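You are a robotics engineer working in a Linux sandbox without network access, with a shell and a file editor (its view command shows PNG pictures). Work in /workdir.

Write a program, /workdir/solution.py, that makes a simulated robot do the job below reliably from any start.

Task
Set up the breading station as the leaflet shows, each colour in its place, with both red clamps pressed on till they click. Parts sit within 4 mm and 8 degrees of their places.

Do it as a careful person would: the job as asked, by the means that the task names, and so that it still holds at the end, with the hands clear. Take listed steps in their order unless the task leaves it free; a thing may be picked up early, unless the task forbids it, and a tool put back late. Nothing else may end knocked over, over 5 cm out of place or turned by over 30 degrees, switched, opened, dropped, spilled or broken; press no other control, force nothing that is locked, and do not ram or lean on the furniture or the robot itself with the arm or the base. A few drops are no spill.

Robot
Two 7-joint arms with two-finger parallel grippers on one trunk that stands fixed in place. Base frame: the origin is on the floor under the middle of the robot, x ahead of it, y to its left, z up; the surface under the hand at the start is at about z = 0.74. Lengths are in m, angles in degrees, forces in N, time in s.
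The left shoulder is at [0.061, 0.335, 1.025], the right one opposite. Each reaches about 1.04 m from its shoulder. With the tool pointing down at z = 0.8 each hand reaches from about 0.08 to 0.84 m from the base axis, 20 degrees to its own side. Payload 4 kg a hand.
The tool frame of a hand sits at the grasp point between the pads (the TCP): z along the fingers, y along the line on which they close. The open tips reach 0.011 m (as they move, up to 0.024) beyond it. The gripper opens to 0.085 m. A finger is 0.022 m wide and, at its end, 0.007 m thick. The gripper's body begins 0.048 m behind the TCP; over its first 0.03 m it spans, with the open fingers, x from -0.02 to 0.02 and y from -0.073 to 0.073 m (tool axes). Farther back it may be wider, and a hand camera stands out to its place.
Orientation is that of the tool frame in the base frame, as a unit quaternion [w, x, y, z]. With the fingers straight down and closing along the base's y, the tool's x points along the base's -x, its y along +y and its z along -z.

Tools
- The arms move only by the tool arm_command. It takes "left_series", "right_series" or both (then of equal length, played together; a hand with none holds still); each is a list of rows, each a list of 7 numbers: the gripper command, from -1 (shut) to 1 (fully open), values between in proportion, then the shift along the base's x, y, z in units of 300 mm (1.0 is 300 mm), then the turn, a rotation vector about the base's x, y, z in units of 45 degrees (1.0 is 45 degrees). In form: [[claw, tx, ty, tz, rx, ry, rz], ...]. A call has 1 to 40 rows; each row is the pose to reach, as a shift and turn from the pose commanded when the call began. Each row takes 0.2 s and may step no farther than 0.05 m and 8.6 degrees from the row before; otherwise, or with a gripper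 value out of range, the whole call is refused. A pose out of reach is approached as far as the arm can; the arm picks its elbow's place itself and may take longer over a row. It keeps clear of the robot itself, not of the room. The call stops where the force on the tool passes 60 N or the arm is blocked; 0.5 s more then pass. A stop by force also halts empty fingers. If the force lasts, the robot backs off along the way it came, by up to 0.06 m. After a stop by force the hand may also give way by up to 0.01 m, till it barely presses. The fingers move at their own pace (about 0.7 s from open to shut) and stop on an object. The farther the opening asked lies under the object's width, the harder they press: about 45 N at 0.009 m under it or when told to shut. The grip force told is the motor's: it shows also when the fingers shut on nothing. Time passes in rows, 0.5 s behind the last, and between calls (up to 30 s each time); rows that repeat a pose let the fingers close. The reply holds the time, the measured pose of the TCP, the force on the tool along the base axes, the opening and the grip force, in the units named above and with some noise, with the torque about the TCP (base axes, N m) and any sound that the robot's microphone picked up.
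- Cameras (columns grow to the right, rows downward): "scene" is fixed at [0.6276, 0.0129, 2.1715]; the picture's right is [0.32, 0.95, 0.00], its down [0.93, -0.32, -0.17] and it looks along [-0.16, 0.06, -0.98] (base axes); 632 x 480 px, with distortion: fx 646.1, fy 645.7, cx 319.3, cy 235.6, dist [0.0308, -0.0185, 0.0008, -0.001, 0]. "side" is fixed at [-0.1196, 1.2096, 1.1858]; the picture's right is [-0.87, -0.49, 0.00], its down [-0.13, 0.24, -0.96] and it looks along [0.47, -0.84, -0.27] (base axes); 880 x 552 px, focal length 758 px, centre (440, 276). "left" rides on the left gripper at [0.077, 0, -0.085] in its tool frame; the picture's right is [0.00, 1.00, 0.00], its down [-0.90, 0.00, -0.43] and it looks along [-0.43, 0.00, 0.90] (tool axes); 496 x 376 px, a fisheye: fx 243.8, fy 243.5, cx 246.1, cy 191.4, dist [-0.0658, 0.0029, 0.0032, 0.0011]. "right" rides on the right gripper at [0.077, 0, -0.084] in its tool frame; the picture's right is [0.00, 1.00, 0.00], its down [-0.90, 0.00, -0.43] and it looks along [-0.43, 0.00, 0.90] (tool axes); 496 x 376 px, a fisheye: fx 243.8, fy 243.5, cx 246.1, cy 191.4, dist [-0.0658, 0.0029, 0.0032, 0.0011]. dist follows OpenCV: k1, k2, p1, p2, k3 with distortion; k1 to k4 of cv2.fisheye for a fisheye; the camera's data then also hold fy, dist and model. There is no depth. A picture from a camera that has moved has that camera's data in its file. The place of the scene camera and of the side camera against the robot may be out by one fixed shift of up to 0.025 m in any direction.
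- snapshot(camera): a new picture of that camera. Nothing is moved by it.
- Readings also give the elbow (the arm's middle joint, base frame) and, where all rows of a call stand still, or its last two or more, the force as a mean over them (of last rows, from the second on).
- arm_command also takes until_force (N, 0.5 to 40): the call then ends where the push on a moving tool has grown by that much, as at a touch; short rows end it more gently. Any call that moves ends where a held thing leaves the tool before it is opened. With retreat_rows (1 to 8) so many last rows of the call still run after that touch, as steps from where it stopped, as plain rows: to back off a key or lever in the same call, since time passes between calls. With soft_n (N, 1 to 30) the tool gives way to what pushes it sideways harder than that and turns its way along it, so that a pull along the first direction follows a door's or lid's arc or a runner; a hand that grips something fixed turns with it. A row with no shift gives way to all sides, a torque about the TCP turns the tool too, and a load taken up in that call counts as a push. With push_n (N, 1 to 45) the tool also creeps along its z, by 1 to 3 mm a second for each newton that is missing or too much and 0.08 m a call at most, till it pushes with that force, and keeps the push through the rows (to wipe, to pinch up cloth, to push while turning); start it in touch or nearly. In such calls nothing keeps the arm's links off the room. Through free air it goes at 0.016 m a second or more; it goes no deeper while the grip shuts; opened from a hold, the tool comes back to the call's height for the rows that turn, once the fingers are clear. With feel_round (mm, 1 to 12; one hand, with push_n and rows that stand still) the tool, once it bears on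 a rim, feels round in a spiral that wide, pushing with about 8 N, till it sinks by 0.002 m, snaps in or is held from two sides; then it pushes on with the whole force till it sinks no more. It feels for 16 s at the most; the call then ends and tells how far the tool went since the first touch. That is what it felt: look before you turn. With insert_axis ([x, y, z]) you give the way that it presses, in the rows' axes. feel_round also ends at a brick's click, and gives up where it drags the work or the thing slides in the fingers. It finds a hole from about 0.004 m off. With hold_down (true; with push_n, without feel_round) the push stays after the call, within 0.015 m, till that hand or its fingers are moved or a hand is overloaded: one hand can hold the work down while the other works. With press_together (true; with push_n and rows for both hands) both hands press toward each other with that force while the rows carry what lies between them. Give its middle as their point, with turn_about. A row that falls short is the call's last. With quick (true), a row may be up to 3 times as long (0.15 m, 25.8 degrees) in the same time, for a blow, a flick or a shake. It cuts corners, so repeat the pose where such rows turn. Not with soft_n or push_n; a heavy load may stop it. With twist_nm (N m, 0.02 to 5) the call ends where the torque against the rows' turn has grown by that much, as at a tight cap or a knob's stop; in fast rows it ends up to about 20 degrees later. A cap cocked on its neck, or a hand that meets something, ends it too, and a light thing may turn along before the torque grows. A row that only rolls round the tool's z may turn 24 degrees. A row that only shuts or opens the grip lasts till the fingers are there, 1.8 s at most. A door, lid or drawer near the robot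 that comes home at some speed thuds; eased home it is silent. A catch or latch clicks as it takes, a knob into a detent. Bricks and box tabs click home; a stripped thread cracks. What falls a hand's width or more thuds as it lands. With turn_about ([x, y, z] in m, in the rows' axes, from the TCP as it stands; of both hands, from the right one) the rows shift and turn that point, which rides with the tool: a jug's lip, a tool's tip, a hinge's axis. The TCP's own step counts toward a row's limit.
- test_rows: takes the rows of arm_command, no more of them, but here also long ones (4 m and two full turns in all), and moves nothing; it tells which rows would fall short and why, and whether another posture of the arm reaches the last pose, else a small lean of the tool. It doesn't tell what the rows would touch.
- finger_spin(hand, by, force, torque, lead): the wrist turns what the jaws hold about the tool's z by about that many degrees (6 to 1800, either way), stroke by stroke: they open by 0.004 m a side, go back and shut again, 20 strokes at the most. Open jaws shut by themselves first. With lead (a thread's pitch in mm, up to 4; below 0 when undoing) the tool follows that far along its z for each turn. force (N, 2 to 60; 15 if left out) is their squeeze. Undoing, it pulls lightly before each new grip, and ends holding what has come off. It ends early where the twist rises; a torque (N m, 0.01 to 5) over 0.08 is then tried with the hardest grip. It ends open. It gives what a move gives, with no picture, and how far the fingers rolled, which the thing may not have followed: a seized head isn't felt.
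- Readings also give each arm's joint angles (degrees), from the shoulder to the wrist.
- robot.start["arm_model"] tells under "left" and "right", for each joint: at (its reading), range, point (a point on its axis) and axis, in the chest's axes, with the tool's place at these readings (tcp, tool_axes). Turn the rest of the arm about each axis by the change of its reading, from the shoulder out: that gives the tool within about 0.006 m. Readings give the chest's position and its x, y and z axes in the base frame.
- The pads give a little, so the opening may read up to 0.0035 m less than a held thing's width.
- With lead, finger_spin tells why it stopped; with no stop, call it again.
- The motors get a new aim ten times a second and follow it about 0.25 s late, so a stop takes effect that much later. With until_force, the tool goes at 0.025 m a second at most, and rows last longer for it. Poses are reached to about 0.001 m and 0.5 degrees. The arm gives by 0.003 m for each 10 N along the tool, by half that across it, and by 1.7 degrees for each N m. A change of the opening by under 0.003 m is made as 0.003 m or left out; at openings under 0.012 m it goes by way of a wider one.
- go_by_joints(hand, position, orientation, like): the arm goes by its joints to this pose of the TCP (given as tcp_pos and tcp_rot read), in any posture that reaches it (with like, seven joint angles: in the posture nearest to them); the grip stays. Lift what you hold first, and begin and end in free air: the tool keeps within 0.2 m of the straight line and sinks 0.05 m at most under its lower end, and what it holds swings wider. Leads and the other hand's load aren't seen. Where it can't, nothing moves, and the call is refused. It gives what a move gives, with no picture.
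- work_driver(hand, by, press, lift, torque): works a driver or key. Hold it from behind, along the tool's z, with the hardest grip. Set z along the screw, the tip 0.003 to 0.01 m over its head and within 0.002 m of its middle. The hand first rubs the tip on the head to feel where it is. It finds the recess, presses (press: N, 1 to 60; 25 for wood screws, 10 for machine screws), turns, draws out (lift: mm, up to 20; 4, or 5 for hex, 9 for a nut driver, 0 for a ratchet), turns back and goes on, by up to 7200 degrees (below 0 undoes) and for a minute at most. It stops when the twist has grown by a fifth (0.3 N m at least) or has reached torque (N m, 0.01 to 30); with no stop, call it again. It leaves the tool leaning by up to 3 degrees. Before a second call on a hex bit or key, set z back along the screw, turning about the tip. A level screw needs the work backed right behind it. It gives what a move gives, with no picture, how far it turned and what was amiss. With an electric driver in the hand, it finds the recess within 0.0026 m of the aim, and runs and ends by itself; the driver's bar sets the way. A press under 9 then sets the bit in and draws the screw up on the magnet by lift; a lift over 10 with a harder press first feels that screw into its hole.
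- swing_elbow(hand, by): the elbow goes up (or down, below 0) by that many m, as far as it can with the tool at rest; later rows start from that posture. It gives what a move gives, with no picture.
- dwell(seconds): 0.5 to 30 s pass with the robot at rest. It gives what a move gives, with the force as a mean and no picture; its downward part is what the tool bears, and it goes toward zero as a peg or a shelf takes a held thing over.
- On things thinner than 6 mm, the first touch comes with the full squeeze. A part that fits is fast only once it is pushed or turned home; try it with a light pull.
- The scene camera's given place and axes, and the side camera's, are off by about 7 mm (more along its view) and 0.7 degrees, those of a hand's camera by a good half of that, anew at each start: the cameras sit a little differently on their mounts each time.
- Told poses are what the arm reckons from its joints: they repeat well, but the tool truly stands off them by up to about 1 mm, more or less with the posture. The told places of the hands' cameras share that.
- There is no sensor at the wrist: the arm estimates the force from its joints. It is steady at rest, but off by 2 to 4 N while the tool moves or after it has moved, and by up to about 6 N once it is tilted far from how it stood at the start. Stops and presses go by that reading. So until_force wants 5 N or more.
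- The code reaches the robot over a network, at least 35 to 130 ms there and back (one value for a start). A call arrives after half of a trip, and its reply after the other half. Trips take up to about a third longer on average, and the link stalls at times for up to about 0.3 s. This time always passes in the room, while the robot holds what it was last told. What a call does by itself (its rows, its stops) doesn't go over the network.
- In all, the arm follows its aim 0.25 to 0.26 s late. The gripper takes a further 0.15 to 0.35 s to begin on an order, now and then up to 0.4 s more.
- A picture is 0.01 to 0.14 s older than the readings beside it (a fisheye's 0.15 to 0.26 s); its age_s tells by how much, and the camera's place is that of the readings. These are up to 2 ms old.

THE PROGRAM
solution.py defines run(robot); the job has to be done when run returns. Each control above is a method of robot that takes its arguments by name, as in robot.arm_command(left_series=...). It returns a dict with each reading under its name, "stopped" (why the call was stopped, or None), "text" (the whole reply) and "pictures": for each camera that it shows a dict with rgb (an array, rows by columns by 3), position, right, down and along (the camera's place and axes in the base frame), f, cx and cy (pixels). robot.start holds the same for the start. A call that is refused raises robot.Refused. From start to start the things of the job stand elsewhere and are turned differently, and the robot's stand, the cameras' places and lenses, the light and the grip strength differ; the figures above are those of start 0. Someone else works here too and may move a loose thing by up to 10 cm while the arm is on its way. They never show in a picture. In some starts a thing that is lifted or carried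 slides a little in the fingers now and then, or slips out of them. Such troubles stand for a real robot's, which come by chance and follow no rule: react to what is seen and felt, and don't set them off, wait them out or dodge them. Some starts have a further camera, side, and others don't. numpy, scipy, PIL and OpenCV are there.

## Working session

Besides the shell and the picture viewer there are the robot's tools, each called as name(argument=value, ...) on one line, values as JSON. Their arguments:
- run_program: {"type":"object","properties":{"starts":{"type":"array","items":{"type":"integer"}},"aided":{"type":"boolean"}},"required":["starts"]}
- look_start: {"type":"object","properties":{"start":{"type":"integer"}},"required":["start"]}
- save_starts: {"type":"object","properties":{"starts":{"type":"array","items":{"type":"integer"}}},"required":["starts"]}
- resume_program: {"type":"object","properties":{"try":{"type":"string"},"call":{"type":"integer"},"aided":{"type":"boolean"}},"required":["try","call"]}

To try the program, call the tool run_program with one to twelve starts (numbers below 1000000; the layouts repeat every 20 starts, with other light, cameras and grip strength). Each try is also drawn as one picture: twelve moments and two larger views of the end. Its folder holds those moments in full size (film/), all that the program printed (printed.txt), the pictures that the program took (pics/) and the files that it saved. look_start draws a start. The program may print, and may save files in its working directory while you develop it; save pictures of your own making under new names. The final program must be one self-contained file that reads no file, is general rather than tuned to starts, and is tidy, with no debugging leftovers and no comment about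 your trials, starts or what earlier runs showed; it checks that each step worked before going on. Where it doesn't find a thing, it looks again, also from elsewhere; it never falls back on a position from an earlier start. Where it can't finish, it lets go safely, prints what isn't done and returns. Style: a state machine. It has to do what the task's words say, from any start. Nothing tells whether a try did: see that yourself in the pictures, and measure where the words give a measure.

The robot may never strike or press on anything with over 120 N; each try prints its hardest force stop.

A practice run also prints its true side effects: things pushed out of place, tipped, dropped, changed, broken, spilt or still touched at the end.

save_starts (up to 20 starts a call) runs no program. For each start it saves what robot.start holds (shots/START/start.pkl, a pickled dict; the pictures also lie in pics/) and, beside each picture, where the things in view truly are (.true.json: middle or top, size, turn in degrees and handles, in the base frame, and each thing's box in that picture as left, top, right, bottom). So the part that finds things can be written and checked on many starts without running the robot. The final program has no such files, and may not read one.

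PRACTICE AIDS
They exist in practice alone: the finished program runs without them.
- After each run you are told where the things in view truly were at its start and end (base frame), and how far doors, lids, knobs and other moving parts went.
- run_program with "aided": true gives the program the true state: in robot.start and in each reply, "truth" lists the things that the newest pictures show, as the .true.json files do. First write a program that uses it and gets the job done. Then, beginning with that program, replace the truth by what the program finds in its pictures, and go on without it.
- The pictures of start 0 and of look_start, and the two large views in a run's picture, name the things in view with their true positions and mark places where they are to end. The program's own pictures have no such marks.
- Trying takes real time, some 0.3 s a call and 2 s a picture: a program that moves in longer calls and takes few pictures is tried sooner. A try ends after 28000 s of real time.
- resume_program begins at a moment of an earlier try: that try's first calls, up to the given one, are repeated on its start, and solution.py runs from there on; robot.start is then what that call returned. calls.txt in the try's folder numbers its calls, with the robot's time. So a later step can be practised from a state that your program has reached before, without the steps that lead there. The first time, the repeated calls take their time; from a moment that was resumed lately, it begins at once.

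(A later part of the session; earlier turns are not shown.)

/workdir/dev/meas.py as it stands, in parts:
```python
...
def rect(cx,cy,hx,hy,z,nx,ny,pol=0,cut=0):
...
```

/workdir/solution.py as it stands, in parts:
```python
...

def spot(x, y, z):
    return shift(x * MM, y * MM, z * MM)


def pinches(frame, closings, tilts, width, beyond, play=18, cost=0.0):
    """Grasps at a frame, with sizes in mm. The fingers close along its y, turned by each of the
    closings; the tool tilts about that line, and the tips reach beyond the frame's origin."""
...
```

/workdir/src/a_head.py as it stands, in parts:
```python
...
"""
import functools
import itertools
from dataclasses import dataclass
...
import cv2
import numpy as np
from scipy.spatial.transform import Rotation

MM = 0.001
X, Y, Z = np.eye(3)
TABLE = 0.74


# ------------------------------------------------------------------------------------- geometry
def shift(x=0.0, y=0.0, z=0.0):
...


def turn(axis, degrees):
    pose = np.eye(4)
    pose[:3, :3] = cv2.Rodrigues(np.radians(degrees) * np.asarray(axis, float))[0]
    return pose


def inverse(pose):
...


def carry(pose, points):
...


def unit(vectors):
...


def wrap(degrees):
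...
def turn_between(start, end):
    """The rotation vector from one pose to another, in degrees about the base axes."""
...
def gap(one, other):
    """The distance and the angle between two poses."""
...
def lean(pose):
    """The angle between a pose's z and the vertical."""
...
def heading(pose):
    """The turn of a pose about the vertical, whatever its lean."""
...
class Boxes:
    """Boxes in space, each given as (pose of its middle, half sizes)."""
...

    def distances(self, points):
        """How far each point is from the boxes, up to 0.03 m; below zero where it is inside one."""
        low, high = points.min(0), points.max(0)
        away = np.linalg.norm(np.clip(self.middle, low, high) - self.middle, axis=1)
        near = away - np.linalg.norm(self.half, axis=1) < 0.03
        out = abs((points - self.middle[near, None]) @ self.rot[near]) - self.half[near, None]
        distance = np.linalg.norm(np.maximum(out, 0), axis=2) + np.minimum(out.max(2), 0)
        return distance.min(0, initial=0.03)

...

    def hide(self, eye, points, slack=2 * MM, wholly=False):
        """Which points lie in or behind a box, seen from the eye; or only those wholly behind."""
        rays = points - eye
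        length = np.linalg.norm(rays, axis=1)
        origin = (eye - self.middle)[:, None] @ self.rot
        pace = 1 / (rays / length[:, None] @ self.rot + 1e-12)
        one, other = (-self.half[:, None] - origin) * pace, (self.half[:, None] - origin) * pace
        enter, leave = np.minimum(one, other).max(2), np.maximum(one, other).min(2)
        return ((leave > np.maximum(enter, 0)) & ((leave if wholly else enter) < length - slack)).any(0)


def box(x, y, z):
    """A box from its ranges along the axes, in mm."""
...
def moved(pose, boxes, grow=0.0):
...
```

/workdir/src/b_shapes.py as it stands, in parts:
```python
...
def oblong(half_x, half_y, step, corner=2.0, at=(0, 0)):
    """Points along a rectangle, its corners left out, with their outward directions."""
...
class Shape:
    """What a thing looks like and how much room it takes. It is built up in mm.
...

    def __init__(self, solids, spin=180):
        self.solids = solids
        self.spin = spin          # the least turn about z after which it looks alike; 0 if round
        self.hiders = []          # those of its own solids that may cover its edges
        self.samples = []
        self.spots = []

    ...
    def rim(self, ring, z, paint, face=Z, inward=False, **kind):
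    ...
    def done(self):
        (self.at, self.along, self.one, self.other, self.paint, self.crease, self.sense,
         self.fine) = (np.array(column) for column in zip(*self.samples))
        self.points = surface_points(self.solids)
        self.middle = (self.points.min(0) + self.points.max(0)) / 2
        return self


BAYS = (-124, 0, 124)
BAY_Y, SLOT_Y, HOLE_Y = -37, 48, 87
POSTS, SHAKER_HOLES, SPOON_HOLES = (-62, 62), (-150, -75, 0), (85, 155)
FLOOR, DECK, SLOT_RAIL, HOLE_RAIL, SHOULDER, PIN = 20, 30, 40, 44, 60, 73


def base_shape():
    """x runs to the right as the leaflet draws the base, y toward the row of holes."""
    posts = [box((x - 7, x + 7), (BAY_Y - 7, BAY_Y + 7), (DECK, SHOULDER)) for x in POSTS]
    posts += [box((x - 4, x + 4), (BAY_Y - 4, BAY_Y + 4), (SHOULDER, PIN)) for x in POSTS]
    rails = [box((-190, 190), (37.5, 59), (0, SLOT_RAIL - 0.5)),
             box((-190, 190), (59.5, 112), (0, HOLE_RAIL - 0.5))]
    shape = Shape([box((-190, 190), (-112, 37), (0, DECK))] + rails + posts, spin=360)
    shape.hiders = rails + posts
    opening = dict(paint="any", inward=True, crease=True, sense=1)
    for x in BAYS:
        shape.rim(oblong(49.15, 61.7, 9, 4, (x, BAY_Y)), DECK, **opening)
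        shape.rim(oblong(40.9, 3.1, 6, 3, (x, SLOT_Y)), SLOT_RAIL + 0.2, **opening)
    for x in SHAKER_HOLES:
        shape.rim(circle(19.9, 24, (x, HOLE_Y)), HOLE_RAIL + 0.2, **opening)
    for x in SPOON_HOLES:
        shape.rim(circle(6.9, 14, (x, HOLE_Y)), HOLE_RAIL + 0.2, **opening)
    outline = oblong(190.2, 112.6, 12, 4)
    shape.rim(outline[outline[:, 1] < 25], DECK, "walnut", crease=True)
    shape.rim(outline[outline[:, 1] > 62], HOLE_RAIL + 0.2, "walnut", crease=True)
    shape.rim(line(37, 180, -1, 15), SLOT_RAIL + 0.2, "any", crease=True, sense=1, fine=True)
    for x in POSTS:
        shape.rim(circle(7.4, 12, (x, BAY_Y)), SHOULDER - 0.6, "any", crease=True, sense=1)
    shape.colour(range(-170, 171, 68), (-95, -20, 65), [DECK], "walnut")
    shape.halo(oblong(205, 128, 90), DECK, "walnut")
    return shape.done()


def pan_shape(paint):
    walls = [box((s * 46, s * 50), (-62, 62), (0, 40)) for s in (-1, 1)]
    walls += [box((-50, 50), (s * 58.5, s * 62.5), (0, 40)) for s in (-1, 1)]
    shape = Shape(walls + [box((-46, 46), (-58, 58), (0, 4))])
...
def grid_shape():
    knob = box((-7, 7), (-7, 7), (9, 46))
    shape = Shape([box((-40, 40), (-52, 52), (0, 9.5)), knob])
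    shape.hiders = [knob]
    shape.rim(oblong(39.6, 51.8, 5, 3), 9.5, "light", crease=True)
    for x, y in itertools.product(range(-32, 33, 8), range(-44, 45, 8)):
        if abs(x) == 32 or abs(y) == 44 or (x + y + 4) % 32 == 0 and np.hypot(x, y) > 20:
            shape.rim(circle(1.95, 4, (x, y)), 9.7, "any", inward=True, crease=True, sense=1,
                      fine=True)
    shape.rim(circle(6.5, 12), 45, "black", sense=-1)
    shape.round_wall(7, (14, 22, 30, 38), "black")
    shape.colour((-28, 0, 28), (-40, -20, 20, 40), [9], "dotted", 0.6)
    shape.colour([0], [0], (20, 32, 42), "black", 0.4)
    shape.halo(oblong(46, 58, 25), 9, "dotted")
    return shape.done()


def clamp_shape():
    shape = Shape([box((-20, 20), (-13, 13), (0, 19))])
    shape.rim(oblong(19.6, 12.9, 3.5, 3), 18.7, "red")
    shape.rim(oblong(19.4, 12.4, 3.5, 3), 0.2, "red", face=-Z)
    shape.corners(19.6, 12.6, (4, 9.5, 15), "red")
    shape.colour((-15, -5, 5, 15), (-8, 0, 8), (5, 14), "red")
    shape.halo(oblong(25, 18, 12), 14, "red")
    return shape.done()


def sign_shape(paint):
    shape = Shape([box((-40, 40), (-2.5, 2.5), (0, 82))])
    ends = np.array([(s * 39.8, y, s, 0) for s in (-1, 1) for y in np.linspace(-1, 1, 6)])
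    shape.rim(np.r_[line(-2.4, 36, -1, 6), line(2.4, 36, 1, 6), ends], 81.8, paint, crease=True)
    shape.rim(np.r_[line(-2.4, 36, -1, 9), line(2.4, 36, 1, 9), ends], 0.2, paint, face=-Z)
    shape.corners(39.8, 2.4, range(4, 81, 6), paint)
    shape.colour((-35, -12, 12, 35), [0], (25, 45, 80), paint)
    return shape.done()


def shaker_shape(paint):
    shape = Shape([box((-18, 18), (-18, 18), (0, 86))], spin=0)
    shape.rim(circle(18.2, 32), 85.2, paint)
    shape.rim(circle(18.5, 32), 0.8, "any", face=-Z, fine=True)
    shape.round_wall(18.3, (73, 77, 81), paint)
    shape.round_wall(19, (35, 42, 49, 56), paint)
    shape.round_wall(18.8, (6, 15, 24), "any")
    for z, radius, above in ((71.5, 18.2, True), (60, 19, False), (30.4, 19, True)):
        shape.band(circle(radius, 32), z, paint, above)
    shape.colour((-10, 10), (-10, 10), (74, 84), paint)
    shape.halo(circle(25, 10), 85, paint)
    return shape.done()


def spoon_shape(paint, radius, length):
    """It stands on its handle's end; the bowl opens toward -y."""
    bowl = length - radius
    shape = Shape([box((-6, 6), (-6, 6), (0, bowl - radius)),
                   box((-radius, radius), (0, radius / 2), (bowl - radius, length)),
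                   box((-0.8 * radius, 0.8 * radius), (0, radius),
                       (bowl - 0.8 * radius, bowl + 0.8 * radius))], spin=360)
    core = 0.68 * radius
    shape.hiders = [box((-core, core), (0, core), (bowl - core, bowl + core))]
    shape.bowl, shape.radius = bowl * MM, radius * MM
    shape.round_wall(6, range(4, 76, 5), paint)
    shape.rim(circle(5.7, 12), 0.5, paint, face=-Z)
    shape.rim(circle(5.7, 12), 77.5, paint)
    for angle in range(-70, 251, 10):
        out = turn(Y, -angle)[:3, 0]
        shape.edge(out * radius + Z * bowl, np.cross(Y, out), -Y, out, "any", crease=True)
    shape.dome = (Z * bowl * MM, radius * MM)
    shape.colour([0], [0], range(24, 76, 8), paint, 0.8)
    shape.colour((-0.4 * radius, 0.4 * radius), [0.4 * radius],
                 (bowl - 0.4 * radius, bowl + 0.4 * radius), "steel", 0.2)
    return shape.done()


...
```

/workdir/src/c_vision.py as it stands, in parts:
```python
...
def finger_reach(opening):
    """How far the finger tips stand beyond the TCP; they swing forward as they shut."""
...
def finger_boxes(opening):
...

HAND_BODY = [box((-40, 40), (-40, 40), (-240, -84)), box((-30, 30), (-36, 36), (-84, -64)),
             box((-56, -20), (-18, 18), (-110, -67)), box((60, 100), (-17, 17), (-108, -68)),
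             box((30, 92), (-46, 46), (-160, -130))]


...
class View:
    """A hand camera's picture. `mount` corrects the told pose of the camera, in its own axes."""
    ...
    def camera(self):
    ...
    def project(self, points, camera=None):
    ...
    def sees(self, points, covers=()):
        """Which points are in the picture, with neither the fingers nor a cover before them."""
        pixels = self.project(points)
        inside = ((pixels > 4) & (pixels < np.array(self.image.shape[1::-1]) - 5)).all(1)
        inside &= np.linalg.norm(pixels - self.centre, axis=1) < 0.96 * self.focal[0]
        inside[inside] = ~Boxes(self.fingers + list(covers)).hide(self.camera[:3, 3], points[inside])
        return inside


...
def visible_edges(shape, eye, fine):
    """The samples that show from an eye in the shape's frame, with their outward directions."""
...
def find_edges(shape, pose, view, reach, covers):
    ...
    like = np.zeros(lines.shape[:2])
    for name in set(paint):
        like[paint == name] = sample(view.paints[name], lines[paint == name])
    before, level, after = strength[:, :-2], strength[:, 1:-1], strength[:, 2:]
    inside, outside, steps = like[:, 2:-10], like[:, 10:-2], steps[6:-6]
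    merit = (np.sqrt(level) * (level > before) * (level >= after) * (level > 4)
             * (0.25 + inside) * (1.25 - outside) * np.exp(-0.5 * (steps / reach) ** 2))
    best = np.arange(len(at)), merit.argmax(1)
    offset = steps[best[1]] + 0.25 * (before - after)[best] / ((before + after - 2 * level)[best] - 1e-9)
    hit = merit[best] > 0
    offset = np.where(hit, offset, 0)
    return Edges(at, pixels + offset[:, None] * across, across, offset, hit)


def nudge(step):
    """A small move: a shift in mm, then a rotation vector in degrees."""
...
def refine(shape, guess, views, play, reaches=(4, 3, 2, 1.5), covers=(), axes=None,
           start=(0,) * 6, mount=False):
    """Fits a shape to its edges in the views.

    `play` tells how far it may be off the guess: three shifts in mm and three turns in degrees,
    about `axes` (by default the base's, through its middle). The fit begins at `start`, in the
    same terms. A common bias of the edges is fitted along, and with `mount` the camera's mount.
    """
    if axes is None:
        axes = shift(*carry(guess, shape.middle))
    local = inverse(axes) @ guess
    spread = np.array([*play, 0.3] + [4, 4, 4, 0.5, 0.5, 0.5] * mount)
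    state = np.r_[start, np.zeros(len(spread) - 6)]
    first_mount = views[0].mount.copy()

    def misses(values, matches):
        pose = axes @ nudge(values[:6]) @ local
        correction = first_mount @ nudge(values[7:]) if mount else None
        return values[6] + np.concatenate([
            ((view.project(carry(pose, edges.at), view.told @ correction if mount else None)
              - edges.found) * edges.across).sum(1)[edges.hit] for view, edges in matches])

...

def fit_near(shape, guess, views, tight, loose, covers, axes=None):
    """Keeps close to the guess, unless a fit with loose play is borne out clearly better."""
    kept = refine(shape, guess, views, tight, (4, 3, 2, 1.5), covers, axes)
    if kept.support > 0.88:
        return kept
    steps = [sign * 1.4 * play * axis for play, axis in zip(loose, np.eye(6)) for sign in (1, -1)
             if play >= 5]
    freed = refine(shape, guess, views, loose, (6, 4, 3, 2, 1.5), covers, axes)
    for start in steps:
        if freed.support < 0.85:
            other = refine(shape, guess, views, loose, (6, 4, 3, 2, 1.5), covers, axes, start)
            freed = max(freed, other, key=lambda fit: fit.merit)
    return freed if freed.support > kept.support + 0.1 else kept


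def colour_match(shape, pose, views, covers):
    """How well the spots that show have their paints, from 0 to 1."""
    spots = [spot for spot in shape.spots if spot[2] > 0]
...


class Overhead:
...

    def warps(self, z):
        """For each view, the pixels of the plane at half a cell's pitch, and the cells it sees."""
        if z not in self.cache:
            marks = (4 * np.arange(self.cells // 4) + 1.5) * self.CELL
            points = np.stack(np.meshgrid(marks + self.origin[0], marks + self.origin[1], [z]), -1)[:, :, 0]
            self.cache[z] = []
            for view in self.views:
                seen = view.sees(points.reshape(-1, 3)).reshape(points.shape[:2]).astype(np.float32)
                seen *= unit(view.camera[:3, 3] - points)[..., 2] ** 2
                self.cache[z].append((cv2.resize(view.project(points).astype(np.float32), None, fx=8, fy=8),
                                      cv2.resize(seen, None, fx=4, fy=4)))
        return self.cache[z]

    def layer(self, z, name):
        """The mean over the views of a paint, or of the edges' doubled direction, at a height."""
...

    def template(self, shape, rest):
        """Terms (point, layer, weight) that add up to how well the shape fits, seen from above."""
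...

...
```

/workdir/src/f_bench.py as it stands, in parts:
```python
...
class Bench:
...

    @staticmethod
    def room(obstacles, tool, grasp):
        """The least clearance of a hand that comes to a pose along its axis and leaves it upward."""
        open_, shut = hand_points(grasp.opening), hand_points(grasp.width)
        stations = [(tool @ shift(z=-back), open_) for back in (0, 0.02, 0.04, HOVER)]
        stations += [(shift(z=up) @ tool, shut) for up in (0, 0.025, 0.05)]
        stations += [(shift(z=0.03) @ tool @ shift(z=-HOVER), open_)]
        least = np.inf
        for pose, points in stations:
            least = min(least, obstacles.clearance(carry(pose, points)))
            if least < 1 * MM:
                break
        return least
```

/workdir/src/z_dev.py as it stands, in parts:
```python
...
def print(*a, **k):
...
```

```bash
cd /workdir && for r in 203 207 218 219; do echo $r; grep " off " runs/007_start$r/log.txt | tail -16 | sed 's/   off //' | tr '\n' ';'; echo; done; grep -h "^##" runs/007*/log.txt | sort | uniq -c | sort -rn | head -50; cat dev/t16.py | head -40; cat dev/t18.py
```

```text
203
white pan 0.5 mm 0.5 deg;blue pan 0.4 mm 0.6 deg;yellow pan 1.4 mm 0.1 deg;grid for the white pan 0.9 mm 0.4 deg;grid for the blue pan 0.7 mm 0.3 deg;grid for the yellow pan 1.3 mm 0.3 deg;left clamp 0.2 mm 0.3 deg;right clamp 0.1 mm 1.0 deg;white sign 1.3 mm 2.1 deg;blue sign 2.3 mm 3.6 deg;yellow sign 0.5 mm 0.4 deg;blue shaker 0.7 mm 0.3 deg;black shaker 0.6 mm 0.3 deg;purple shaker 0.8 mm 0.6 deg;green spoon 0.8 mm 1.0 deg;orange spoon 2.1 mm 2.6 deg;
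207
white pan 0.8 mm 0.7 deg;blue pan 0.7 mm 0.6 deg;yellow pan 0.8 mm 0.4 deg;grid for the white pan 1.6 mm 0.5 deg;grid for the blue pan 0.9 mm 0.5 deg;grid for the yellow pan 0.8 mm 0.6 deg;left clamp 0.6 mm 0.6 deg;right clamp 0.5 mm 0.5 deg;white sign 0.7 mm 1.0 deg;blue sign 0.5 mm 0.2 deg;yellow sign 1.1 mm 0.1 deg;blue shaker 1.7 mm 0.6 deg;black shaker 0.8 mm 0.8 deg;purple shaker 0.9 mm 0.8 deg;green spoon 1.1 mm 1.5 deg;orange spoon 1.2 mm 1.4 deg;
218
white pan 0.3 mm 0.2 deg;blue pan 0.3 mm 0.3 deg;yellow pan 0.9 mm 0.1 deg;grid for the white pan 0.6 mm 0.6 deg;grid for the blue pan 0.8 mm 0.2 deg;grid for the yellow pan 0.6 mm 0.2 deg;left clamp 0.6 mm 0.5 deg;right clamp 0.6 mm 0.5 deg;white sign 0.8 mm 1.0 deg;blue sign 2.5 mm 3.5 deg;yellow sign 1.9 mm 1.5 deg;blue shaker 1.2 mm 0.3 deg;black shaker 1.2 mm 0.1 deg;purple shaker 0.5 mm 0.7 deg;green spoon 0.8 mm 0.4 deg;orange spoon 3.0 mm 3.7 deg;
219
white pan 0.4 mm 0.5 deg;blue pan 0.6 mm 0.5 deg;yellow pan 0.2 mm 0.3 deg;grid for the white pan 0.4 mm 0.5 deg;grid for the blue pan 0.8 mm 4.6 deg;grid for the yellow pan 1.1 mm 0.5 deg;left clamp 0.5 mm 0.5 deg;right clamp 0.4 mm 0.6 deg;white sign 2.3 mm 2.0 deg;blue sign 1.0 mm 0.7 deg;yellow sign 1.1 mm 0.2 deg;blue shaker 0.5 mm 0.5 deg;black shaker 0.6 mm 0.5 deg;purple shaker 1.1 mm 0.6 deg;green spoon 0.6 mm 1.0 deg;orange spoon 0.1 mm 0.5 deg;
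     18 ## left clamp: no way to take it
      9 ## right clamp: the hand did not get there
      9 ## right clamp: no way to take it
      9 ## black shaker: the hand did not get there
      7 ## white pan: it did not go in
      4 ## The breading station is set up.
      3 ## orange spoon: not found
      3 ## grid for the yellow pan: not found
      2 ## white sign: it did not go in
      2 ## right clamp: it did not go in
      2 ## Not done: right clamp, white sign, blue sign, yellow sign, blue shaker, black shaker, purple shaker, green spoon, orange spoon
      2 ## Not done: left clamp, white sign, blue sign, yellow sign, blue shaker, black shaker, purple shaker, green spoon, orange spoon
      1 ## yellow sign: it has moved
      1 ## yellow pan: it is not in the fingers
      1 ## white pan: not between the fingers
      1 ## left clamp: not between the fingers
      1 ## grid for the yellow pan: it is not in the fingers
      1 ## blue pan: not between the fingers
      1 ## The base was not found.
      1 ## Not done: white pan, blue pan, yellow pan, grid for the white pan, grid for the blue pan, grid for the yellow pan, left clamp, right clamp, white sign, blue sign, yellow sign, blue shaker, black shaker, purple shaker, green spoon, orange spoon
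      1 ## Not done: grid for the white pan, grid for the yellow pan, left clamp, right clamp, white sign, blue sign, yellow sign, blue shaker, black shaker, purple shaker, green spoon, orange spoon
      1 ## Not done: green spoon, orange spoon
      1 ## Not done: blue shaker, black shaker, purple shaker, green spoon, orange spoon
from load import *
V=views(sys.argv[1]);h0=V[int(sys.argv[2])]['hold']
for a in sys.argv[2:]:
    p=V[int(a)];v=mv(p);sh=PARTS[p['part']].shape
    pads=p['tool']@shift(z=finger_reach(p['opening'])-.01);g=p['tool']@h0;out=[]
    for st in ([0]*6,[0,0,4,0,0,0],[0,0,0,3,0,0],[0,0,0,-3,0,0],[0,0,4,-3,0,0],[3,0,3,0,0,0]):
        f=refine(sh,g,[v],(15,5,15,10,10,10),(6,4,3,2,1.5,1.5),covers_of(p,p['part']),pads,st)
        e=inverse(pads)@f.pose@inverse(g)@pads
        out.append((round(f.support,2),fmt(f.pose),(e[:3,3]*1000).round(1).tolist(),Rotation.from_matrix(e[:3,:3]).as_rotvec(degrees=True).round(1).tolist()))
    print(a,p['state'],'tool',fmt(p['tool']@DOWN))
    for o in sorted(out)[::-1][:2]: print('    ',o)
from load import *
ims=[]
for run,idx,name,pt in (('007_start205',range(9,13),'blue pan',(.303,.398)),('007_start205',range(21,25),'white sign',(.505,-.393)),('007_start204',range(21,25),'right clamp',(.333,-.399)),('007_start213',range(21,25),'orange spoon',(.454,-.171))):
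    V=views(run);vs=[mv(V[i]) for i in idx];p=PARTS[name]
    o=Overhead(vs,(.48,V[idx[0]]['base'][1,3]+.35*np.sign(pt[1])),.28)
    print(run,name)
    for s,g in o.search(p.shape,np.eye(4),TRAY_FLOOR,6):
        f=refine(p.shape,g,vs,(10,10,3,3,3,20),(4,3,2,1.5),moved(g,p.rack));print('  %.2f'%s,fmt(g),'->',fmt(f.pose),'%.2f %d %.2f %.2f'%(f.support,f.count,f.colour,f.merit))
    ims+=[crop(v,(*pt,.77),190,2)[0] for v in vs]
mont(ims,4,'../view/a.png')
```

```bash
cd /workdir && cp -r src src_007 && python - <<'E'
import re
p='src/a_head.py'; s=open(p).read()
old=s[s.index('    def distances(self, points):'):s.index('    def hide(self')]
new='''    def clearances(self, points):
        """How near the points come to each box, up to 0.03 m; below zero where one is inside it."""
        nearest = np.clip(self.middle, points.min(0), points.max(0))
        near = norm(nearest - self.middle, axis=1) - norm(self.half, axis=1) < 0.03
        out = abs((points - self.middle[near, None]) @ self.rot[near]) - self.half[near, None]
        least = np.full(len(near), 0.03)
        least[near] = (norm(np.maximum(out, 0), axis=2) + np.minimum(out.max(2), 0)).min(1)
        return least

    def clearance(self, points):
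        return self.clearances(points).min(initial=0.03)

'''
s=s.replace(old,new)
s=s.replace('import numpy as np\n','import numpy as np\nfrom numpy.linalg import norm\n')
s=s.replace('np.linalg.norm(','norm(')
s=s.replace('''def turn(axis, degrees):''','''def spot(x, y, z):
    """A shift given in mm."""
    return shift(x * MM, y * MM, z * MM)


def turn(axis, degrees):''')
s=s.replace('TABLE = 0.74\n','TABLE = 0.74\nTRAY_FLOOR = TABLE + 4 * MM\n')
s=s.replace('''        return ((leave > np.maximum(enter, 0)) & ((leave if wholly else enter) < length - slack)).any(0)
''','''        before = (leave if wholly else enter) < length - slack
        return (before & (leave > np.maximum(enter, 0))).any(0)
''')
open(p,'w').write(s)

p='src/b_shapes.py'; s=open(p).read()
s=s.replace('''        return self


BAYS''','''        return self

    def resting(self, up):
        """The pose in which it rests on the plane z = 0 with that direction of its own upward."""
        axis = np.cross(up, Z) + 1e-9 * X
        pose = turn(unit(axis * 1e9), np.degrees(np.arccos(up[2]))) @ shift(*-self.middle)
        return shift(z=-carry(pose, self.points)[:, 2].min()) @ pose

    def rests(self, level):
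        """The ways in which it may come to lie: level ones, or those in which it leans on a thing."""
        ups = [unit(np.array(face, float)) for face in self.faces]
        if not level:
            ups = [turn(up, about)[:3, :3] @ turn(unit(np.cross(up, X if up[2] else Z)), tilt)[:3, :3] @ up
                   for up in ups for tilt, step in ((15, 60), (30, 45), (48, 45))
                   for about in range(0, 360, step if self.spin else 180)]
        return [self.resting(up) for up in ups]


BAYS''')
s=s.replace('''    def __init__(self, solids, spin=180):
        self.solids = solids
''','''    def __init__(self, solids, spin=180, faces=(Z,)):
        self.solids = solids
        self.faces = faces        # those of its directions that may point up when it lies level
''')
s=s.replace('''    shape.rim(oblong(39.6, 51.8, 5, 3), 9.5, "light", crease=True)
''','''    shape.rim(oblong(39.6, 51.8, 5, 3), 9.5, "light", crease=True)
''')
s=s.replace('Shape([box((-20, 20), (-13, 13), (0, 19))])','Shape([box((-20, 20), (-13, 13), (0, 19))], faces=(Z, Y, X))')
s=s.replace('Shape([box((-40, 40), (-2.5, 2.5), (0, 82))])','Shape([box((-40, 40), (-2.5, 2.5), (0, 82))], faces=(Y,))')
s=s.replace('Shape([box((-18, 18), (-18, 18), (0, 86))], spin=0)','Shape([box((-18, 18), (-18, 18), (0, 86))], spin=0, faces=(Y,))')
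s=s.replace('(bowl - 0.8 * radius, bowl + 0.8 * radius))], spin=360)','(bowl - 0.8 * radius, bowl + 0.8 * radius))], spin=360, faces=(Y, -Y))')
s=s.replace('return shape.done()\n\n\n\n\ndef tray','return shape.done()\n\n\ndef tray')
open(p,'w').write(s)

p='src/c_vision.py'; s=open(p).read()
s=s.replace('np.linalg.norm(','norm(')
s=s.replace('''HAND_BODY = [box((-40, 40), (-40, 40), (-240, -84)), box((-30, 30), (-36, 36), (-84, -64)),
             box((-56, -20), (-18, 18), (-110, -67)), box((60, 100), (-17, 17), (-108, -68)),
             box((30, 92), (-46, 46), (-160, -130))]
''','''HAND_BODY = [box((-40, 40), (-40, 40), (-130, -84)), box((-30, 30), (-36, 36), (-84, -64)),
             box((-56, -20), (-18, 18), (-110, -67)), box((60, 100), (-17, 17), (-108, -68))]
WRIST_BODY = [box((30, 96), (-50, 50), (-160, -126)), box((-48, 48), (-48, 48), (-360, -130))]
''')
s=s.replace('''        inside[inside] = ~Boxes(self.fingers + list(covers)).hide(self.camera[:3, 3], points[inside])
''','''        hiders = Boxes(self.fingers + list(covers))
        inside[inside] = ~hiders.hide(self.camera[:3, 3], points[inside])
''')
s=s.replace('''    offset = steps[best[1]] + 0.25 * (before - after)[best] / ((before + after - 2 * level)[best] - 1e-9)
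''','''    curve = (before + after - 2 * level)[best] - 1e-9
    offset = steps[best[1]] + 0.25 * (before - after)[best] / curve
''')
s=s.replace('''           start=(0,) * 6, mount=False):''','''           start=None, mount=False):''')
s=s.replace('''    about `axes` (by default the base's, through its middle). The fit begins at `start`, in the
    same terms. A common bias of the edges is fitted along, and with `mount` the camera's mount.
''','''    about `axes` (by default the robot's, through its middle). The fit begins at the pose `start`,
    if given. A common bias of the edges is fitted along, and with `mount` the camera's mount.
''')
s=s.replace('''    state = np.r_[start, np.zeros(len(spread) - 6)]
''','''    state = np.zeros(len(spread))
    if start is not None:
        move = inverse(axes) @ start @ inverse(local)
        state[:6] = *move[:3, 3] / MM, *turn_between(np.eye(4), move)
''')
old=s[s.index('def fit_near('):s.index('def colour_match(')]
new='''def fit_near(shape, guess, views, plays, covers, axes=None, hint=None):
    """Keeps close to the guess, and takes a wider play only where that is borne out clearly better."""
    if axes is None:
        axes = shift(*carry(guess, shape.middle))
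    best = refine(shape, guess, views, plays[0], covers=covers, axes=axes)
    for play, enough in zip(plays[1:], (0.88, 0.7)):
        if best.support > enough:
            break
        starts = [axes @ nudge(sign * 1.4 * size * axis) @ inverse(axes) @ guess
                  for size, axis in zip(play, np.eye(6)) for sign in (1, -1) if size >= 5]
        freed = refine(shape, guess, views, play, (6, 4, 3, 2, 1.5), covers, axes)
        for start in [hint] * (hint is not None) + starts:
            if freed.support < 0.9:
                other = refine(shape, guess, views, play, (6, 4, 3, 2, 1.5), covers, axes, start)
                freed = max(freed, other, key=lambda fit: fit.merit)
        if freed.support > best.support + max(0.1, 6 / (freed.count + 1)):
            best = freed
    return best


'''
s=s.replace(old,new)
old=s[s.index('    def warps(self, z):'):s.index('    def layer(self, z, name):')]
new='''    def warps(self, z):
        """For each view, the pixels of the plane at half a cell's pitch, and the cells it sees."""
        if z not in self.cache:
            xs, ys = self.origin[:, None] + (4 * np.arange(self.cells // 4) + 1.5) * self.CELL
            points = np.stack(np.meshgrid(xs, ys, [z]), -1)[:, :, 0]
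            self.cache[z] = []
            for view in self.views:
                seen = view.sees(points.reshape(-1, 3)).reshape(points.shape[:2])
                seen = seen * unit(view.camera[:3, 3] - points)[..., 2] ** 2
                self.cache[z].append([cv2.resize(image.astype(np.float32), None, fx=scale, fy=scale)
                                      for image, scale in ((view.project(points), 8), (seen, 4))])
        return self.cache[z]

'''
s=s.replace(old,new)
old=s[s.index('    def template(self, shape, rest):'):]
new='''    @staticmethod
    def template(shape, rest):
        """Terms (point, layer, weight) that add up to how well the shape fits, seen from above."""
        eye = carry(inverse(rest), (0.001, 0.002, 10))
        at, along, *_ = visible_edges(shape, eye, fine=False)
        at, along = carry(rest, at), along @ rest[:3, :3].T
        level = np.flatnonzero((abs(along[:, 2]) < 0.8) & (at[:, 2] > 2 * MM))
        level = level[np.linspace(0, len(level) - 1, min(len(level), 90)).astype(int)]
        terms = [(at[i], "edges", -complex(*unit(along[i, :2])) ** 2 / len(level)) for i in level]
        return terms + [(carry(rest, at), paint, weight) for at, paint, weight in shape.spots]

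    def search(self, shape, rest, floor, count):
        """The likeliest poses of a shape that rests on a floor in the given way, with their scores."""
        terms = self.template(shape, rest)
        span = max(np.hypot(*at[:2]) for at, _, _ in terms)
        spin = shape.spin if lean(rest) < 1 else 360
        headings = np.arange(0, spin or 1, np.clip(0.3 / span, 2, 15))
        pad, size = int(span / self.CELL) + 2, self.cells
        best, which = np.full((size, size), -9, np.float32), np.zeros((size, size))
        keys = [(round((floor + at[2]) / 0.004) * 0.004, name) for at, name, _ in terms]
        layers = {key: [np.pad(half(self.layer(*key)), pad).astype(np.float32)
                        for half in (np.real, np.imag)] for key in set(keys)}
        for angle in headings:
            score = np.zeros((size, size), np.float32)
            spun = cmath.rect(1, np.radians(angle))
            for (at, name, weight), key in zip(terms, keys):
                place = complex(*at[:2]) * spun / self.CELL
                row, column = pad + round(place.imag), pad + round(place.real)
                factor = weight * spun ** 2 if name == "edges" else complex(weight)
                for layer, share in zip(layers[key], (factor.real, factor.imag)):
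                    if share:
                        cv2.scaleAdd(layer[row:row + size, column:column + size], share, score, score)
            which[score > best] = angle
            best = np.maximum(best, score)
        rows, columns = np.nonzero(best >= cv2.dilate(best, np.ones((5, 5), np.uint8)))
        order = np.argsort(-best[rows, columns])[:count]
        return [(best[r, c], shift(*(self.origin + np.array([c, r]) * self.CELL), floor)
                 @ turn(Z, which[r, c]) @ rest) for r, c in zip(rows[order], columns[order])]
'''
s=s.replace(old,new)
open(p,'w').write(s)
p='src/a_head.py'; s=open(p).read()
s=s.replace('import functools\n','import cmath\nimport functools\n')
open(p,'w').write(s)
E
cat > src/d_hand.py <<'E'
# ---------------------------------------------------------------------------------------- hands

DOWN = turn(Y, 180)
CAMERA = shift(0.077, 0, -0.085) @ turn(Y, -25.5)
FULL_OPENING = 0.085


def route(poses, pace=30 * MM):
    """The poses after the first, with steps put in between that are short enough for one row."""
    rows = []
    for start, end in zip(poses, poses[1:]):
        way, spin = end[:3, 3] - start[:3, 3], turn_between(start, end)
        count = int(np.ceil(max(norm(way) / pace, norm(spin) / 7.5, 1e-6)))
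        for share in np.arange(1, count + 1) / count:
            rows.append(turn(spin, share) @ start)
            rows[-1][:3, 3] = start[:3, 3] + share * way
    return rows


def sweep(start, end, yaw):
    """Poses along a straight line that turn by `yaw` about the vertical, and tip as need be."""
    tip, way = turn_between(start, turn(Z, -yaw) @ end), end[:3, 3] - start[:3, 3]
    count = int(max(norm(way) / 0.028, np.hypot(yaw, norm(tip)) / 7)) + 1
    poses = []
    for share in np.arange(count + 1) / count:
        poses.append(turn(Z, share * yaw) @ turn(tip, share) @ start)
        poses[-1][:3, 3] = start[:3, 3] + share * way
    return poses


def raised(pose, height):
    return shift(z=max(0.0, height - pose[2, 3])) @ pose


class Hand:
    """One arm with its gripper and camera."""

    UPPER_ARM, FOREARM, WRIST = 0.42, 0.314, 0.31
    NEAREST, FARTHEST = 0.255, 0.715    # the wrist's working range, from the shoulder
    AHEAD = 0.14                        # how far it stays in front of the shoulders

    def __init__(self, robot, name):
        self.robot, self.name = robot, name
        self.side = 1 if name == "left" else -1
        self.shoulder = np.add(robot.start["chest position"], robot.start["arm_model"][name]["point"][1])
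        self.mount = np.eye(4)
        self.calibrated = False
        self.clicked = False
        self.asked = FULL_OPENING
        self.read(robot.start)

    # Orders to the robot

    def read(self, reply):
        w, *xyz = reply[f"{self.name}_tcp_rot"]
        self.pose = shift(*reply[f"{self.name}_tcp_pos"])
        self.pose[:3, :3] = Rotation.from_quat([*xyz, w]).as_matrix()
        self.opening = float(np.clip(reply[f"{self.name}_gripper_width"], 0, FULL_OPENING))
        self.joints = reply[f"{self.name}_joint angles"]
        self.elbow = np.array(reply[f"{self.name}_elbow"]) - self.shoulder
        self.force = np.array(reply[f"{self.name}_contact_force"])
        heard = reply["text"].partition("heard")[2]
        self.clicked |= "snap" in heard or "click" in heard

    def order(self, control, **arguments):
        """Runs one of the robot's controls, and tells whether it was neither refused nor stopped."""
        try:
            reply = control(**arguments)
        except self.robot.Refused as refusal:
            print(f"The {self.name} arm's order was refused: {refusal}")
            return False
        self.read(reply)
        return not reply["stopped"]

    def look(self):
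        reply = self.robot.snapshot(camera=self.name)
        return View(reply["pictures"][self.name], self.pose, self.opening, self.mount)

    def series(self, poses):
        rows = [(2 * self.asked / FULL_OPENING - 1, *(pose[:3, 3] - self.pose[:3, 3]) / 0.3,
                 *turn_between(self.pose, pose) / 45) for pose in poses]
        return {f"{self.name}_series": np.array(rows).tolist()}

    def follow(self, poses, settle=2, **options):
        """Goes through the poses, one to a row, and tells whether it got to the last."""
        poses = list(poses) + [poses[-1]] * settle
        while poses:
            batch = list(itertools.takewhile(lambda pose: gap(self.pose, pose)[1] < 165, poses[:40]))
            if not self.order(self.robot.arm_command, **self.series(batch), **options):
                return False
            distance, angle = gap(self.pose, batch[-1])
            if distance > 0.01 or angle > 4:
                return False
            poses = poses[len(batch):]
        return True

    def move(self, *poses, pace=30 * MM, **options):
        return self.follow(route([self.pose, *poses], pace), **options)

    def can_pass(self, stations):
        """Asks the robot whether the arm gets from here to these poses, one after the other."""
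        poses, roll = [self.pose], self.roll()
        for station in stations:
            way, roll = self.swing(poses[-1], roll, station)
            poses += way[8:-1:8] + [station]
        try:
            return "short" not in self.robot.test_rows(**self.series(poses[1:]))["text"]
        except self.robot.Refused:
            return True

    def grip(self, opening):
        self.asked = min(opening, FULL_OPENING)
        self.follow([self.pose], settle=1)

    def ease(self):
        """Gives way till the tool barely presses."""
        for _ in range(8):
            if norm(self.force) > 8:
                self.follow([shift(*(0.25 * MM * self.force)) @ self.pose], settle=1)

    def feel_in(self, force, width):
        """Feels round for the opening under what it holds, and presses that down into it."""
        self.follow([self.pose], push_n=force, feel_round=width, insert_axis=[0, 0, -1])
        self.ease()

    def raise_elbow(self):
        if self.high_elbow(self.pose)[2] - self.elbow[2] > 0.025:
            self.order(self.robot.swing_elbow, hand=self.name, by=0.3)

    def twisted(self):
        """Whether the shoulder or the wrist has flipped over."""
        return self.joints[1] < 0 or self.joints[5] < 0

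    def untwist(self):
        like = [-self.side * self.bearing(self.pose[:3, 3]), 30, 0, 90, 0, 60,
                self.side * self.wrist_angles(self.pose)[1]]
        *xyz, w = Rotation.from_matrix(self.pose[:3, :3]).as_quat().tolist()
        self.order(self.robot.go_by_joints, hand=self.name, position=self.pose[:3, 3].tolist(),
                   orientation=[w, *xyz], like=np.array(like).tolist())

    # What the arm can do

    def bearing(self, point):
        return np.degrees(np.arctan2(*(point - self.shoulder)[1::-1]))

    def wrist(self, pose):
        """The wrist's place for a pose of the tool, from the shoulder."""
        return pose[:3, 3] - self.WRIST * pose[:3, 2] - self.shoulder

    def high_elbow(self, pose):
        """The elbow's highest place for a pose of the tool, from the shoulder."""
        wrist = self.wrist(pose)
        span = norm(wrist)
        ahead = wrist / span
        along = min(self.UPPER_ARM, (self.UPPER_ARM ** 2 - self.FOREARM ** 2 + span ** 2) / (2 * span))
        return along * ahead + np.sqrt(self.UPPER_ARM ** 2 - along ** 2) * unit(Z - ahead[2] * ahead)

    def wrist_angles(self, pose, elbow=None):
        """The wrist's bend and roll for a pose of the tool; by default with the elbow up."""
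        forearm = self.wrist(pose) - (self.high_elbow(pose) if elbow is None else elbow)
        x, y, z = unit(forearm) @ pose[:3, :3]
        return np.degrees(np.arccos(z)), np.degrees(np.arctan2(-y, x))

    def roll(self):
        """The roll that the wrist would have with the elbow up; it may exceed half a turn."""
        change = self.wrist_angles(self.pose)[1] - self.wrist_angles(self.pose, self.elbow)[1]
        return self.side * self.joints[6] + wrap(change)

    def strain(self, *poses):
        """How near the poses come to the arm's limits: 0 is at ease, infinite is beyond them."""
        worst = 0.0
        for pose in poses:
            wrist, (bend, roll) = self.wrist(pose), self.wrist_angles(pose)
            span = norm(wrist)
            if not (self.NEAREST < span < self.FARTHEST and wrist[0] > self.AHEAD and 12 < bend < 108):
                return np.inf
            forearm, level = unit(wrist - self.high_elbow(pose)), unit(wrist[:2])
            upward = pose[2, 2] * (forearm[:2] @ level) - forearm[2] * (pose[:2, 2] @ level)
            limits = ((span, 0.65, self.FARTHEST), (span, 0.35, self.NEAREST), (abs(roll), 130, 200),
                      (wrist[0], 0.24, self.AHEAD), (-self.side * wrist[1], 0.45, 0.7),
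                      (bend, 40, 12), (bend, 92, 112), (upward, -0.25, 0.3))
            worst = max(worst, sum(2 * min(1, max(0, (value - easy) / (hard - easy))) ** 2
                                   for value, easy, hard in limits))
        return worst

    def within_reach(self, pose, margin=0.0):
        """The pose, moved level as far as it takes for the arm to reach it with its elbow ahead."""
        wrist = self.wrist(pose)
        way = np.array([max(wrist[0], self.AHEAD), wrist[1]])
        nearest, farthest = (np.sqrt(max(span ** 2 - wrist[2] ** 2, 0.0))
                             for span in (self.NEAREST + margin, self.FARTHEST - margin))
        upright = 0.06 + np.sqrt(max(self.FOREARM ** 2 - (self.UPPER_ARM - wrist[2]) ** 2, 0.0))
        level = min(max(norm(way), nearest, upright), farthest)
        return shift(*(level * unit(way) - wrist[:2])) @ pose

    def swing(self, start, roll, end):
        """Poses from one to another, the way round that the wrist allows, and its roll at the end."""
        options = []
        for turns in (0, -1, 1):
            yaw = wrap(heading(end @ DOWN) - heading(start @ DOWN)) + 360 * turns
            way = sweep(start, end, yaw)
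            final = roll + wrap(np.diff([self.wrist_angles(pose)[1] for pose in way])).sum()
            options.append((max(abs(final), 186), abs(yaw), way, final))
        return min(options, key=lambda option: option[:2])[2:]

    def viewpoint(self, point, roll, pitch, distance):
        """A pose of the tool from which the camera looks at a point."""
        pose = shift(*point) @ turn(Z, self.bearing(point) + 180 - roll) @ turn(Y, pitch) @ DOWN
        return self.within_reach(pose @ turn(Y, -25.5) @ shift(z=-distance) @ inverse(CAMERA), 0.03)
E
cat > src/e_parts.py <<'E'
# ---------------------------------------------------------------- the parts, in the leaflet's order

@dataclass(eq=False)
class Grasp:
    pose: np.ndarray    # the tool in the part's frame
    width: float        # what the fingers span
    opening: float      # how far they open to reach it and to let it go
    cost: float


class Thing:
    def __init__(self, name, shape, pose=None):
        self.name, self.shape = name, shape
        self.pose = pose        # where it is, as far as known
        self.merit = 0.0        # of the fit that found it there

    def solids(self):
        return [] if self.pose is None else moved(self.pose, self.shape.solids)


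class Part(Thing):
    def __init__(self, name, step, shape, grasps, seat, mouth, rack=(), snaps=False, bias=0.0):
        super().__init__(name, shape)
        self.step, self.grasps = step, grasps
        self.seat = seat        # its place in the base's frame
        self.mouth = mouth      # how far above that place it enters its opening
        self.rack = rack        # the room taken by what it stands in at first, in its own frame
        self.snaps = snaps      # it has to be pressed till it clicks
        self.bias = bias        # how far along its y its foot is set, so that it stays upright
        self.stand = []         # its rack, where that was seen
        self.last = None        # where it was before it got lost
        self.barred = set()     # the hands and grasps that did not work where it is now
        self.snapped = self.placed = False
        self.setbacks = 0

    def lose(self):
        if self.pose is not None:
            self.last, self.pose, self.merit, self.placed = self.pose, None, 0.0, False
            self.barred.clear()


def pinches(frame, closings, tilts, width, beyond, play=18, cost=0.0):
    """Grasps at a frame, with sizes in mm. The fingers close along its y, turned by each of the
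    closings; the tool tilts about that line, and the tips reach beyond the frame's origin."""
    back = shift(z=beyond * MM - finger_reach(width * MM))
    return [Grasp(frame @ turn(Z, closing) @ turn(Y, tilt) @ DOWN @ back, width * MM,
                  min((width + play) * MM, FULL_OPENING), cost)
            for closing, tilt in itertools.product(closings, tilts)]


def side_pinches(z, closings, width, depth, play=18, cost=1.0):
    """Grasps for a part that lies: the fingers' corners reach `depth` past its axis."""
    grasps = []
    for tilt in (30, 45, 60, 75, 90):
        beyond = (depth - 11 * np.cos(np.radians(tilt))) / np.sin(np.radians(tilt))
        grasps += pinches(spot(0, 0, z), closings, (tilt, -tilt), width, beyond, play, cost)
    return grasps


TILTS, ALL_ROUND = range(-40, 41, 10), range(0, 360, 15)


def pan_grasps():
    walls = ((0, 60.7), (90, 48.2), (180, 60.7), (270, 48.2))
    return [grasp for (side, y), (z, cost) in itertools.product(walls, ((25, 0), (33, 0.3)))
            for grasp in pinches(turn(Z, side) @ spot(0, y, 33) @ turn(X, -5) @ spot(0, 0, z - 33),
                                 (0, 180), TILTS, 2.6, 8, cost=cost)]


def grid_grasps():
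    return [grasp for z, cost in ((28, 0), (34, 0.3))
            for grasp in pinches(spot(0, 0, z), ALL_ROUND, TILTS, 14, 10, cost=cost)]


def clamp_grasps():
    grasps = []
    for closings, width in (((90, 270), 40), ((0, 180), 26)):
        grasps += pinches(spot(0, 0, 12), closings, TILTS, width, 6, 14)
        grasps += pinches(spot(0, 0, 16.5), closings, TILTS, width, 6, 14, 0.8)
        grasps += pinches(spot(0, 0, 15), closings, (-60, -50, 50, 60), width, 4, 14, 0.8)
    return grasps


def sign_grasps():
    grasps = [grasp for x, (z, cost) in itertools.product((0, -13, 13, -26, 26), ((64, 0), (73, 0.3)))
              for grasp in pinches(spot(x, 0, z), (0, 180), TILTS, 5, 10, cost=cost + abs(x) / 60)]
    return grasps + [grasp for z in (45, 58) for grasp in side_pinches(z, (90, 270), 80, 1.2, cost=1.5)]


def shaker_grasps():
    return (pinches(spot(0, 0, 69), ALL_ROUND, TILTS, 37.3, 10, play=14)
            + pinches(spot(0, 0, 77), ALL_ROUND, TILTS, 36.6, 10, play=14, cost=0.3)
            + side_pinches(68, ALL_ROUND, 37.3, 13, play=14))


def spoon_grasps(shape):
    """By the bowl, or by the handle where the fingers get past the bowl."""
    radius, height = shape.dome[1] / MM, shape.dome[0][2] / MM
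    bowl = np.array([(spot(0, 0, height) @ turn(Z, about) @ turn(Y, up) @ spot(radius, 0, 0))[:3, 3]
                     for about in range(0, 181, 15) for up in range(-90, 91, 15)])
    grasps = pinches(spot(0, radius / 2, height), (0, 180), TILTS, radius, radius - 2.5, play=16)
    for z, (depth, cost) in itertools.product((50, 65), ((9, 1), (4.5, 1.3))):
        for grasp in side_pinches(z, ALL_ROUND, 12, depth, cost=cost):
            fingers = finger_boxes(grasp.width) + finger_boxes(grasp.opening)
            if Boxes(moved(grasp.pose, fingers)).clearance(bowl) > 2.5 * MM:
                grasps.append(grasp)
    return grasps


def station_parts():
    grid, clamp = grid_shape(), clamp_shape()
    parts = []
    for x, paint in zip(BAYS, ("white", "blue", "yellow")):
        parts += [
            Part(f"{paint} pan", 2, pan_shape(paint), pan_grasps(), spot(x, BAY_Y, FLOOR), 10 * MM),
            Part("grid", 3, grid, grid_grasps(), spot(x, BAY_Y, FLOOR + 4), 36 * MM),
            Part(f"{paint} sign", 5, sign_shape(paint), sign_grasps(), spot(x, SLOT_Y, FLOOR), 20 * MM,
                 rack=[box((-45, 45), (-14, 14), (0, 19))])]
    for x in POSTS:
        parts.append(Part("clamp", 4, clamp, clamp_grasps(), spot(x, BAY_Y, SHOULDER), 13 * MM,
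                          snaps=True))
    for x, paint in zip(SHAKER_HOLES, ("blue", "black", "purple")):
        parts.append(Part(f"{paint} shaker", 6, shaker_shape(paint), shaker_grasps(),
                          spot(x, HOLE_Y, FLOOR), 24 * MM))
    for x, (paint, *size) in zip(SPOON_HOLES, (("green", 13.5, 114), ("orange", 19.5, 126.5))):
        shape = spoon_shape(paint, *size)
        parts.append(Part(f"{paint} spoon", 7, shape, spoon_grasps(shape), spot(x, HOLE_Y, FLOOR),
                          24 * MM, rack=[box((-17, 17), (-14, 14), (0, 19))], bias=0.7 * MM))
    return sorted(parts, key=lambda part: part.step)
E
sed -i '/shape.bowl, shape.radius = bowl \* MM, radius \* MM/d' src/b_shapes.py
```

```text
(no output)
```

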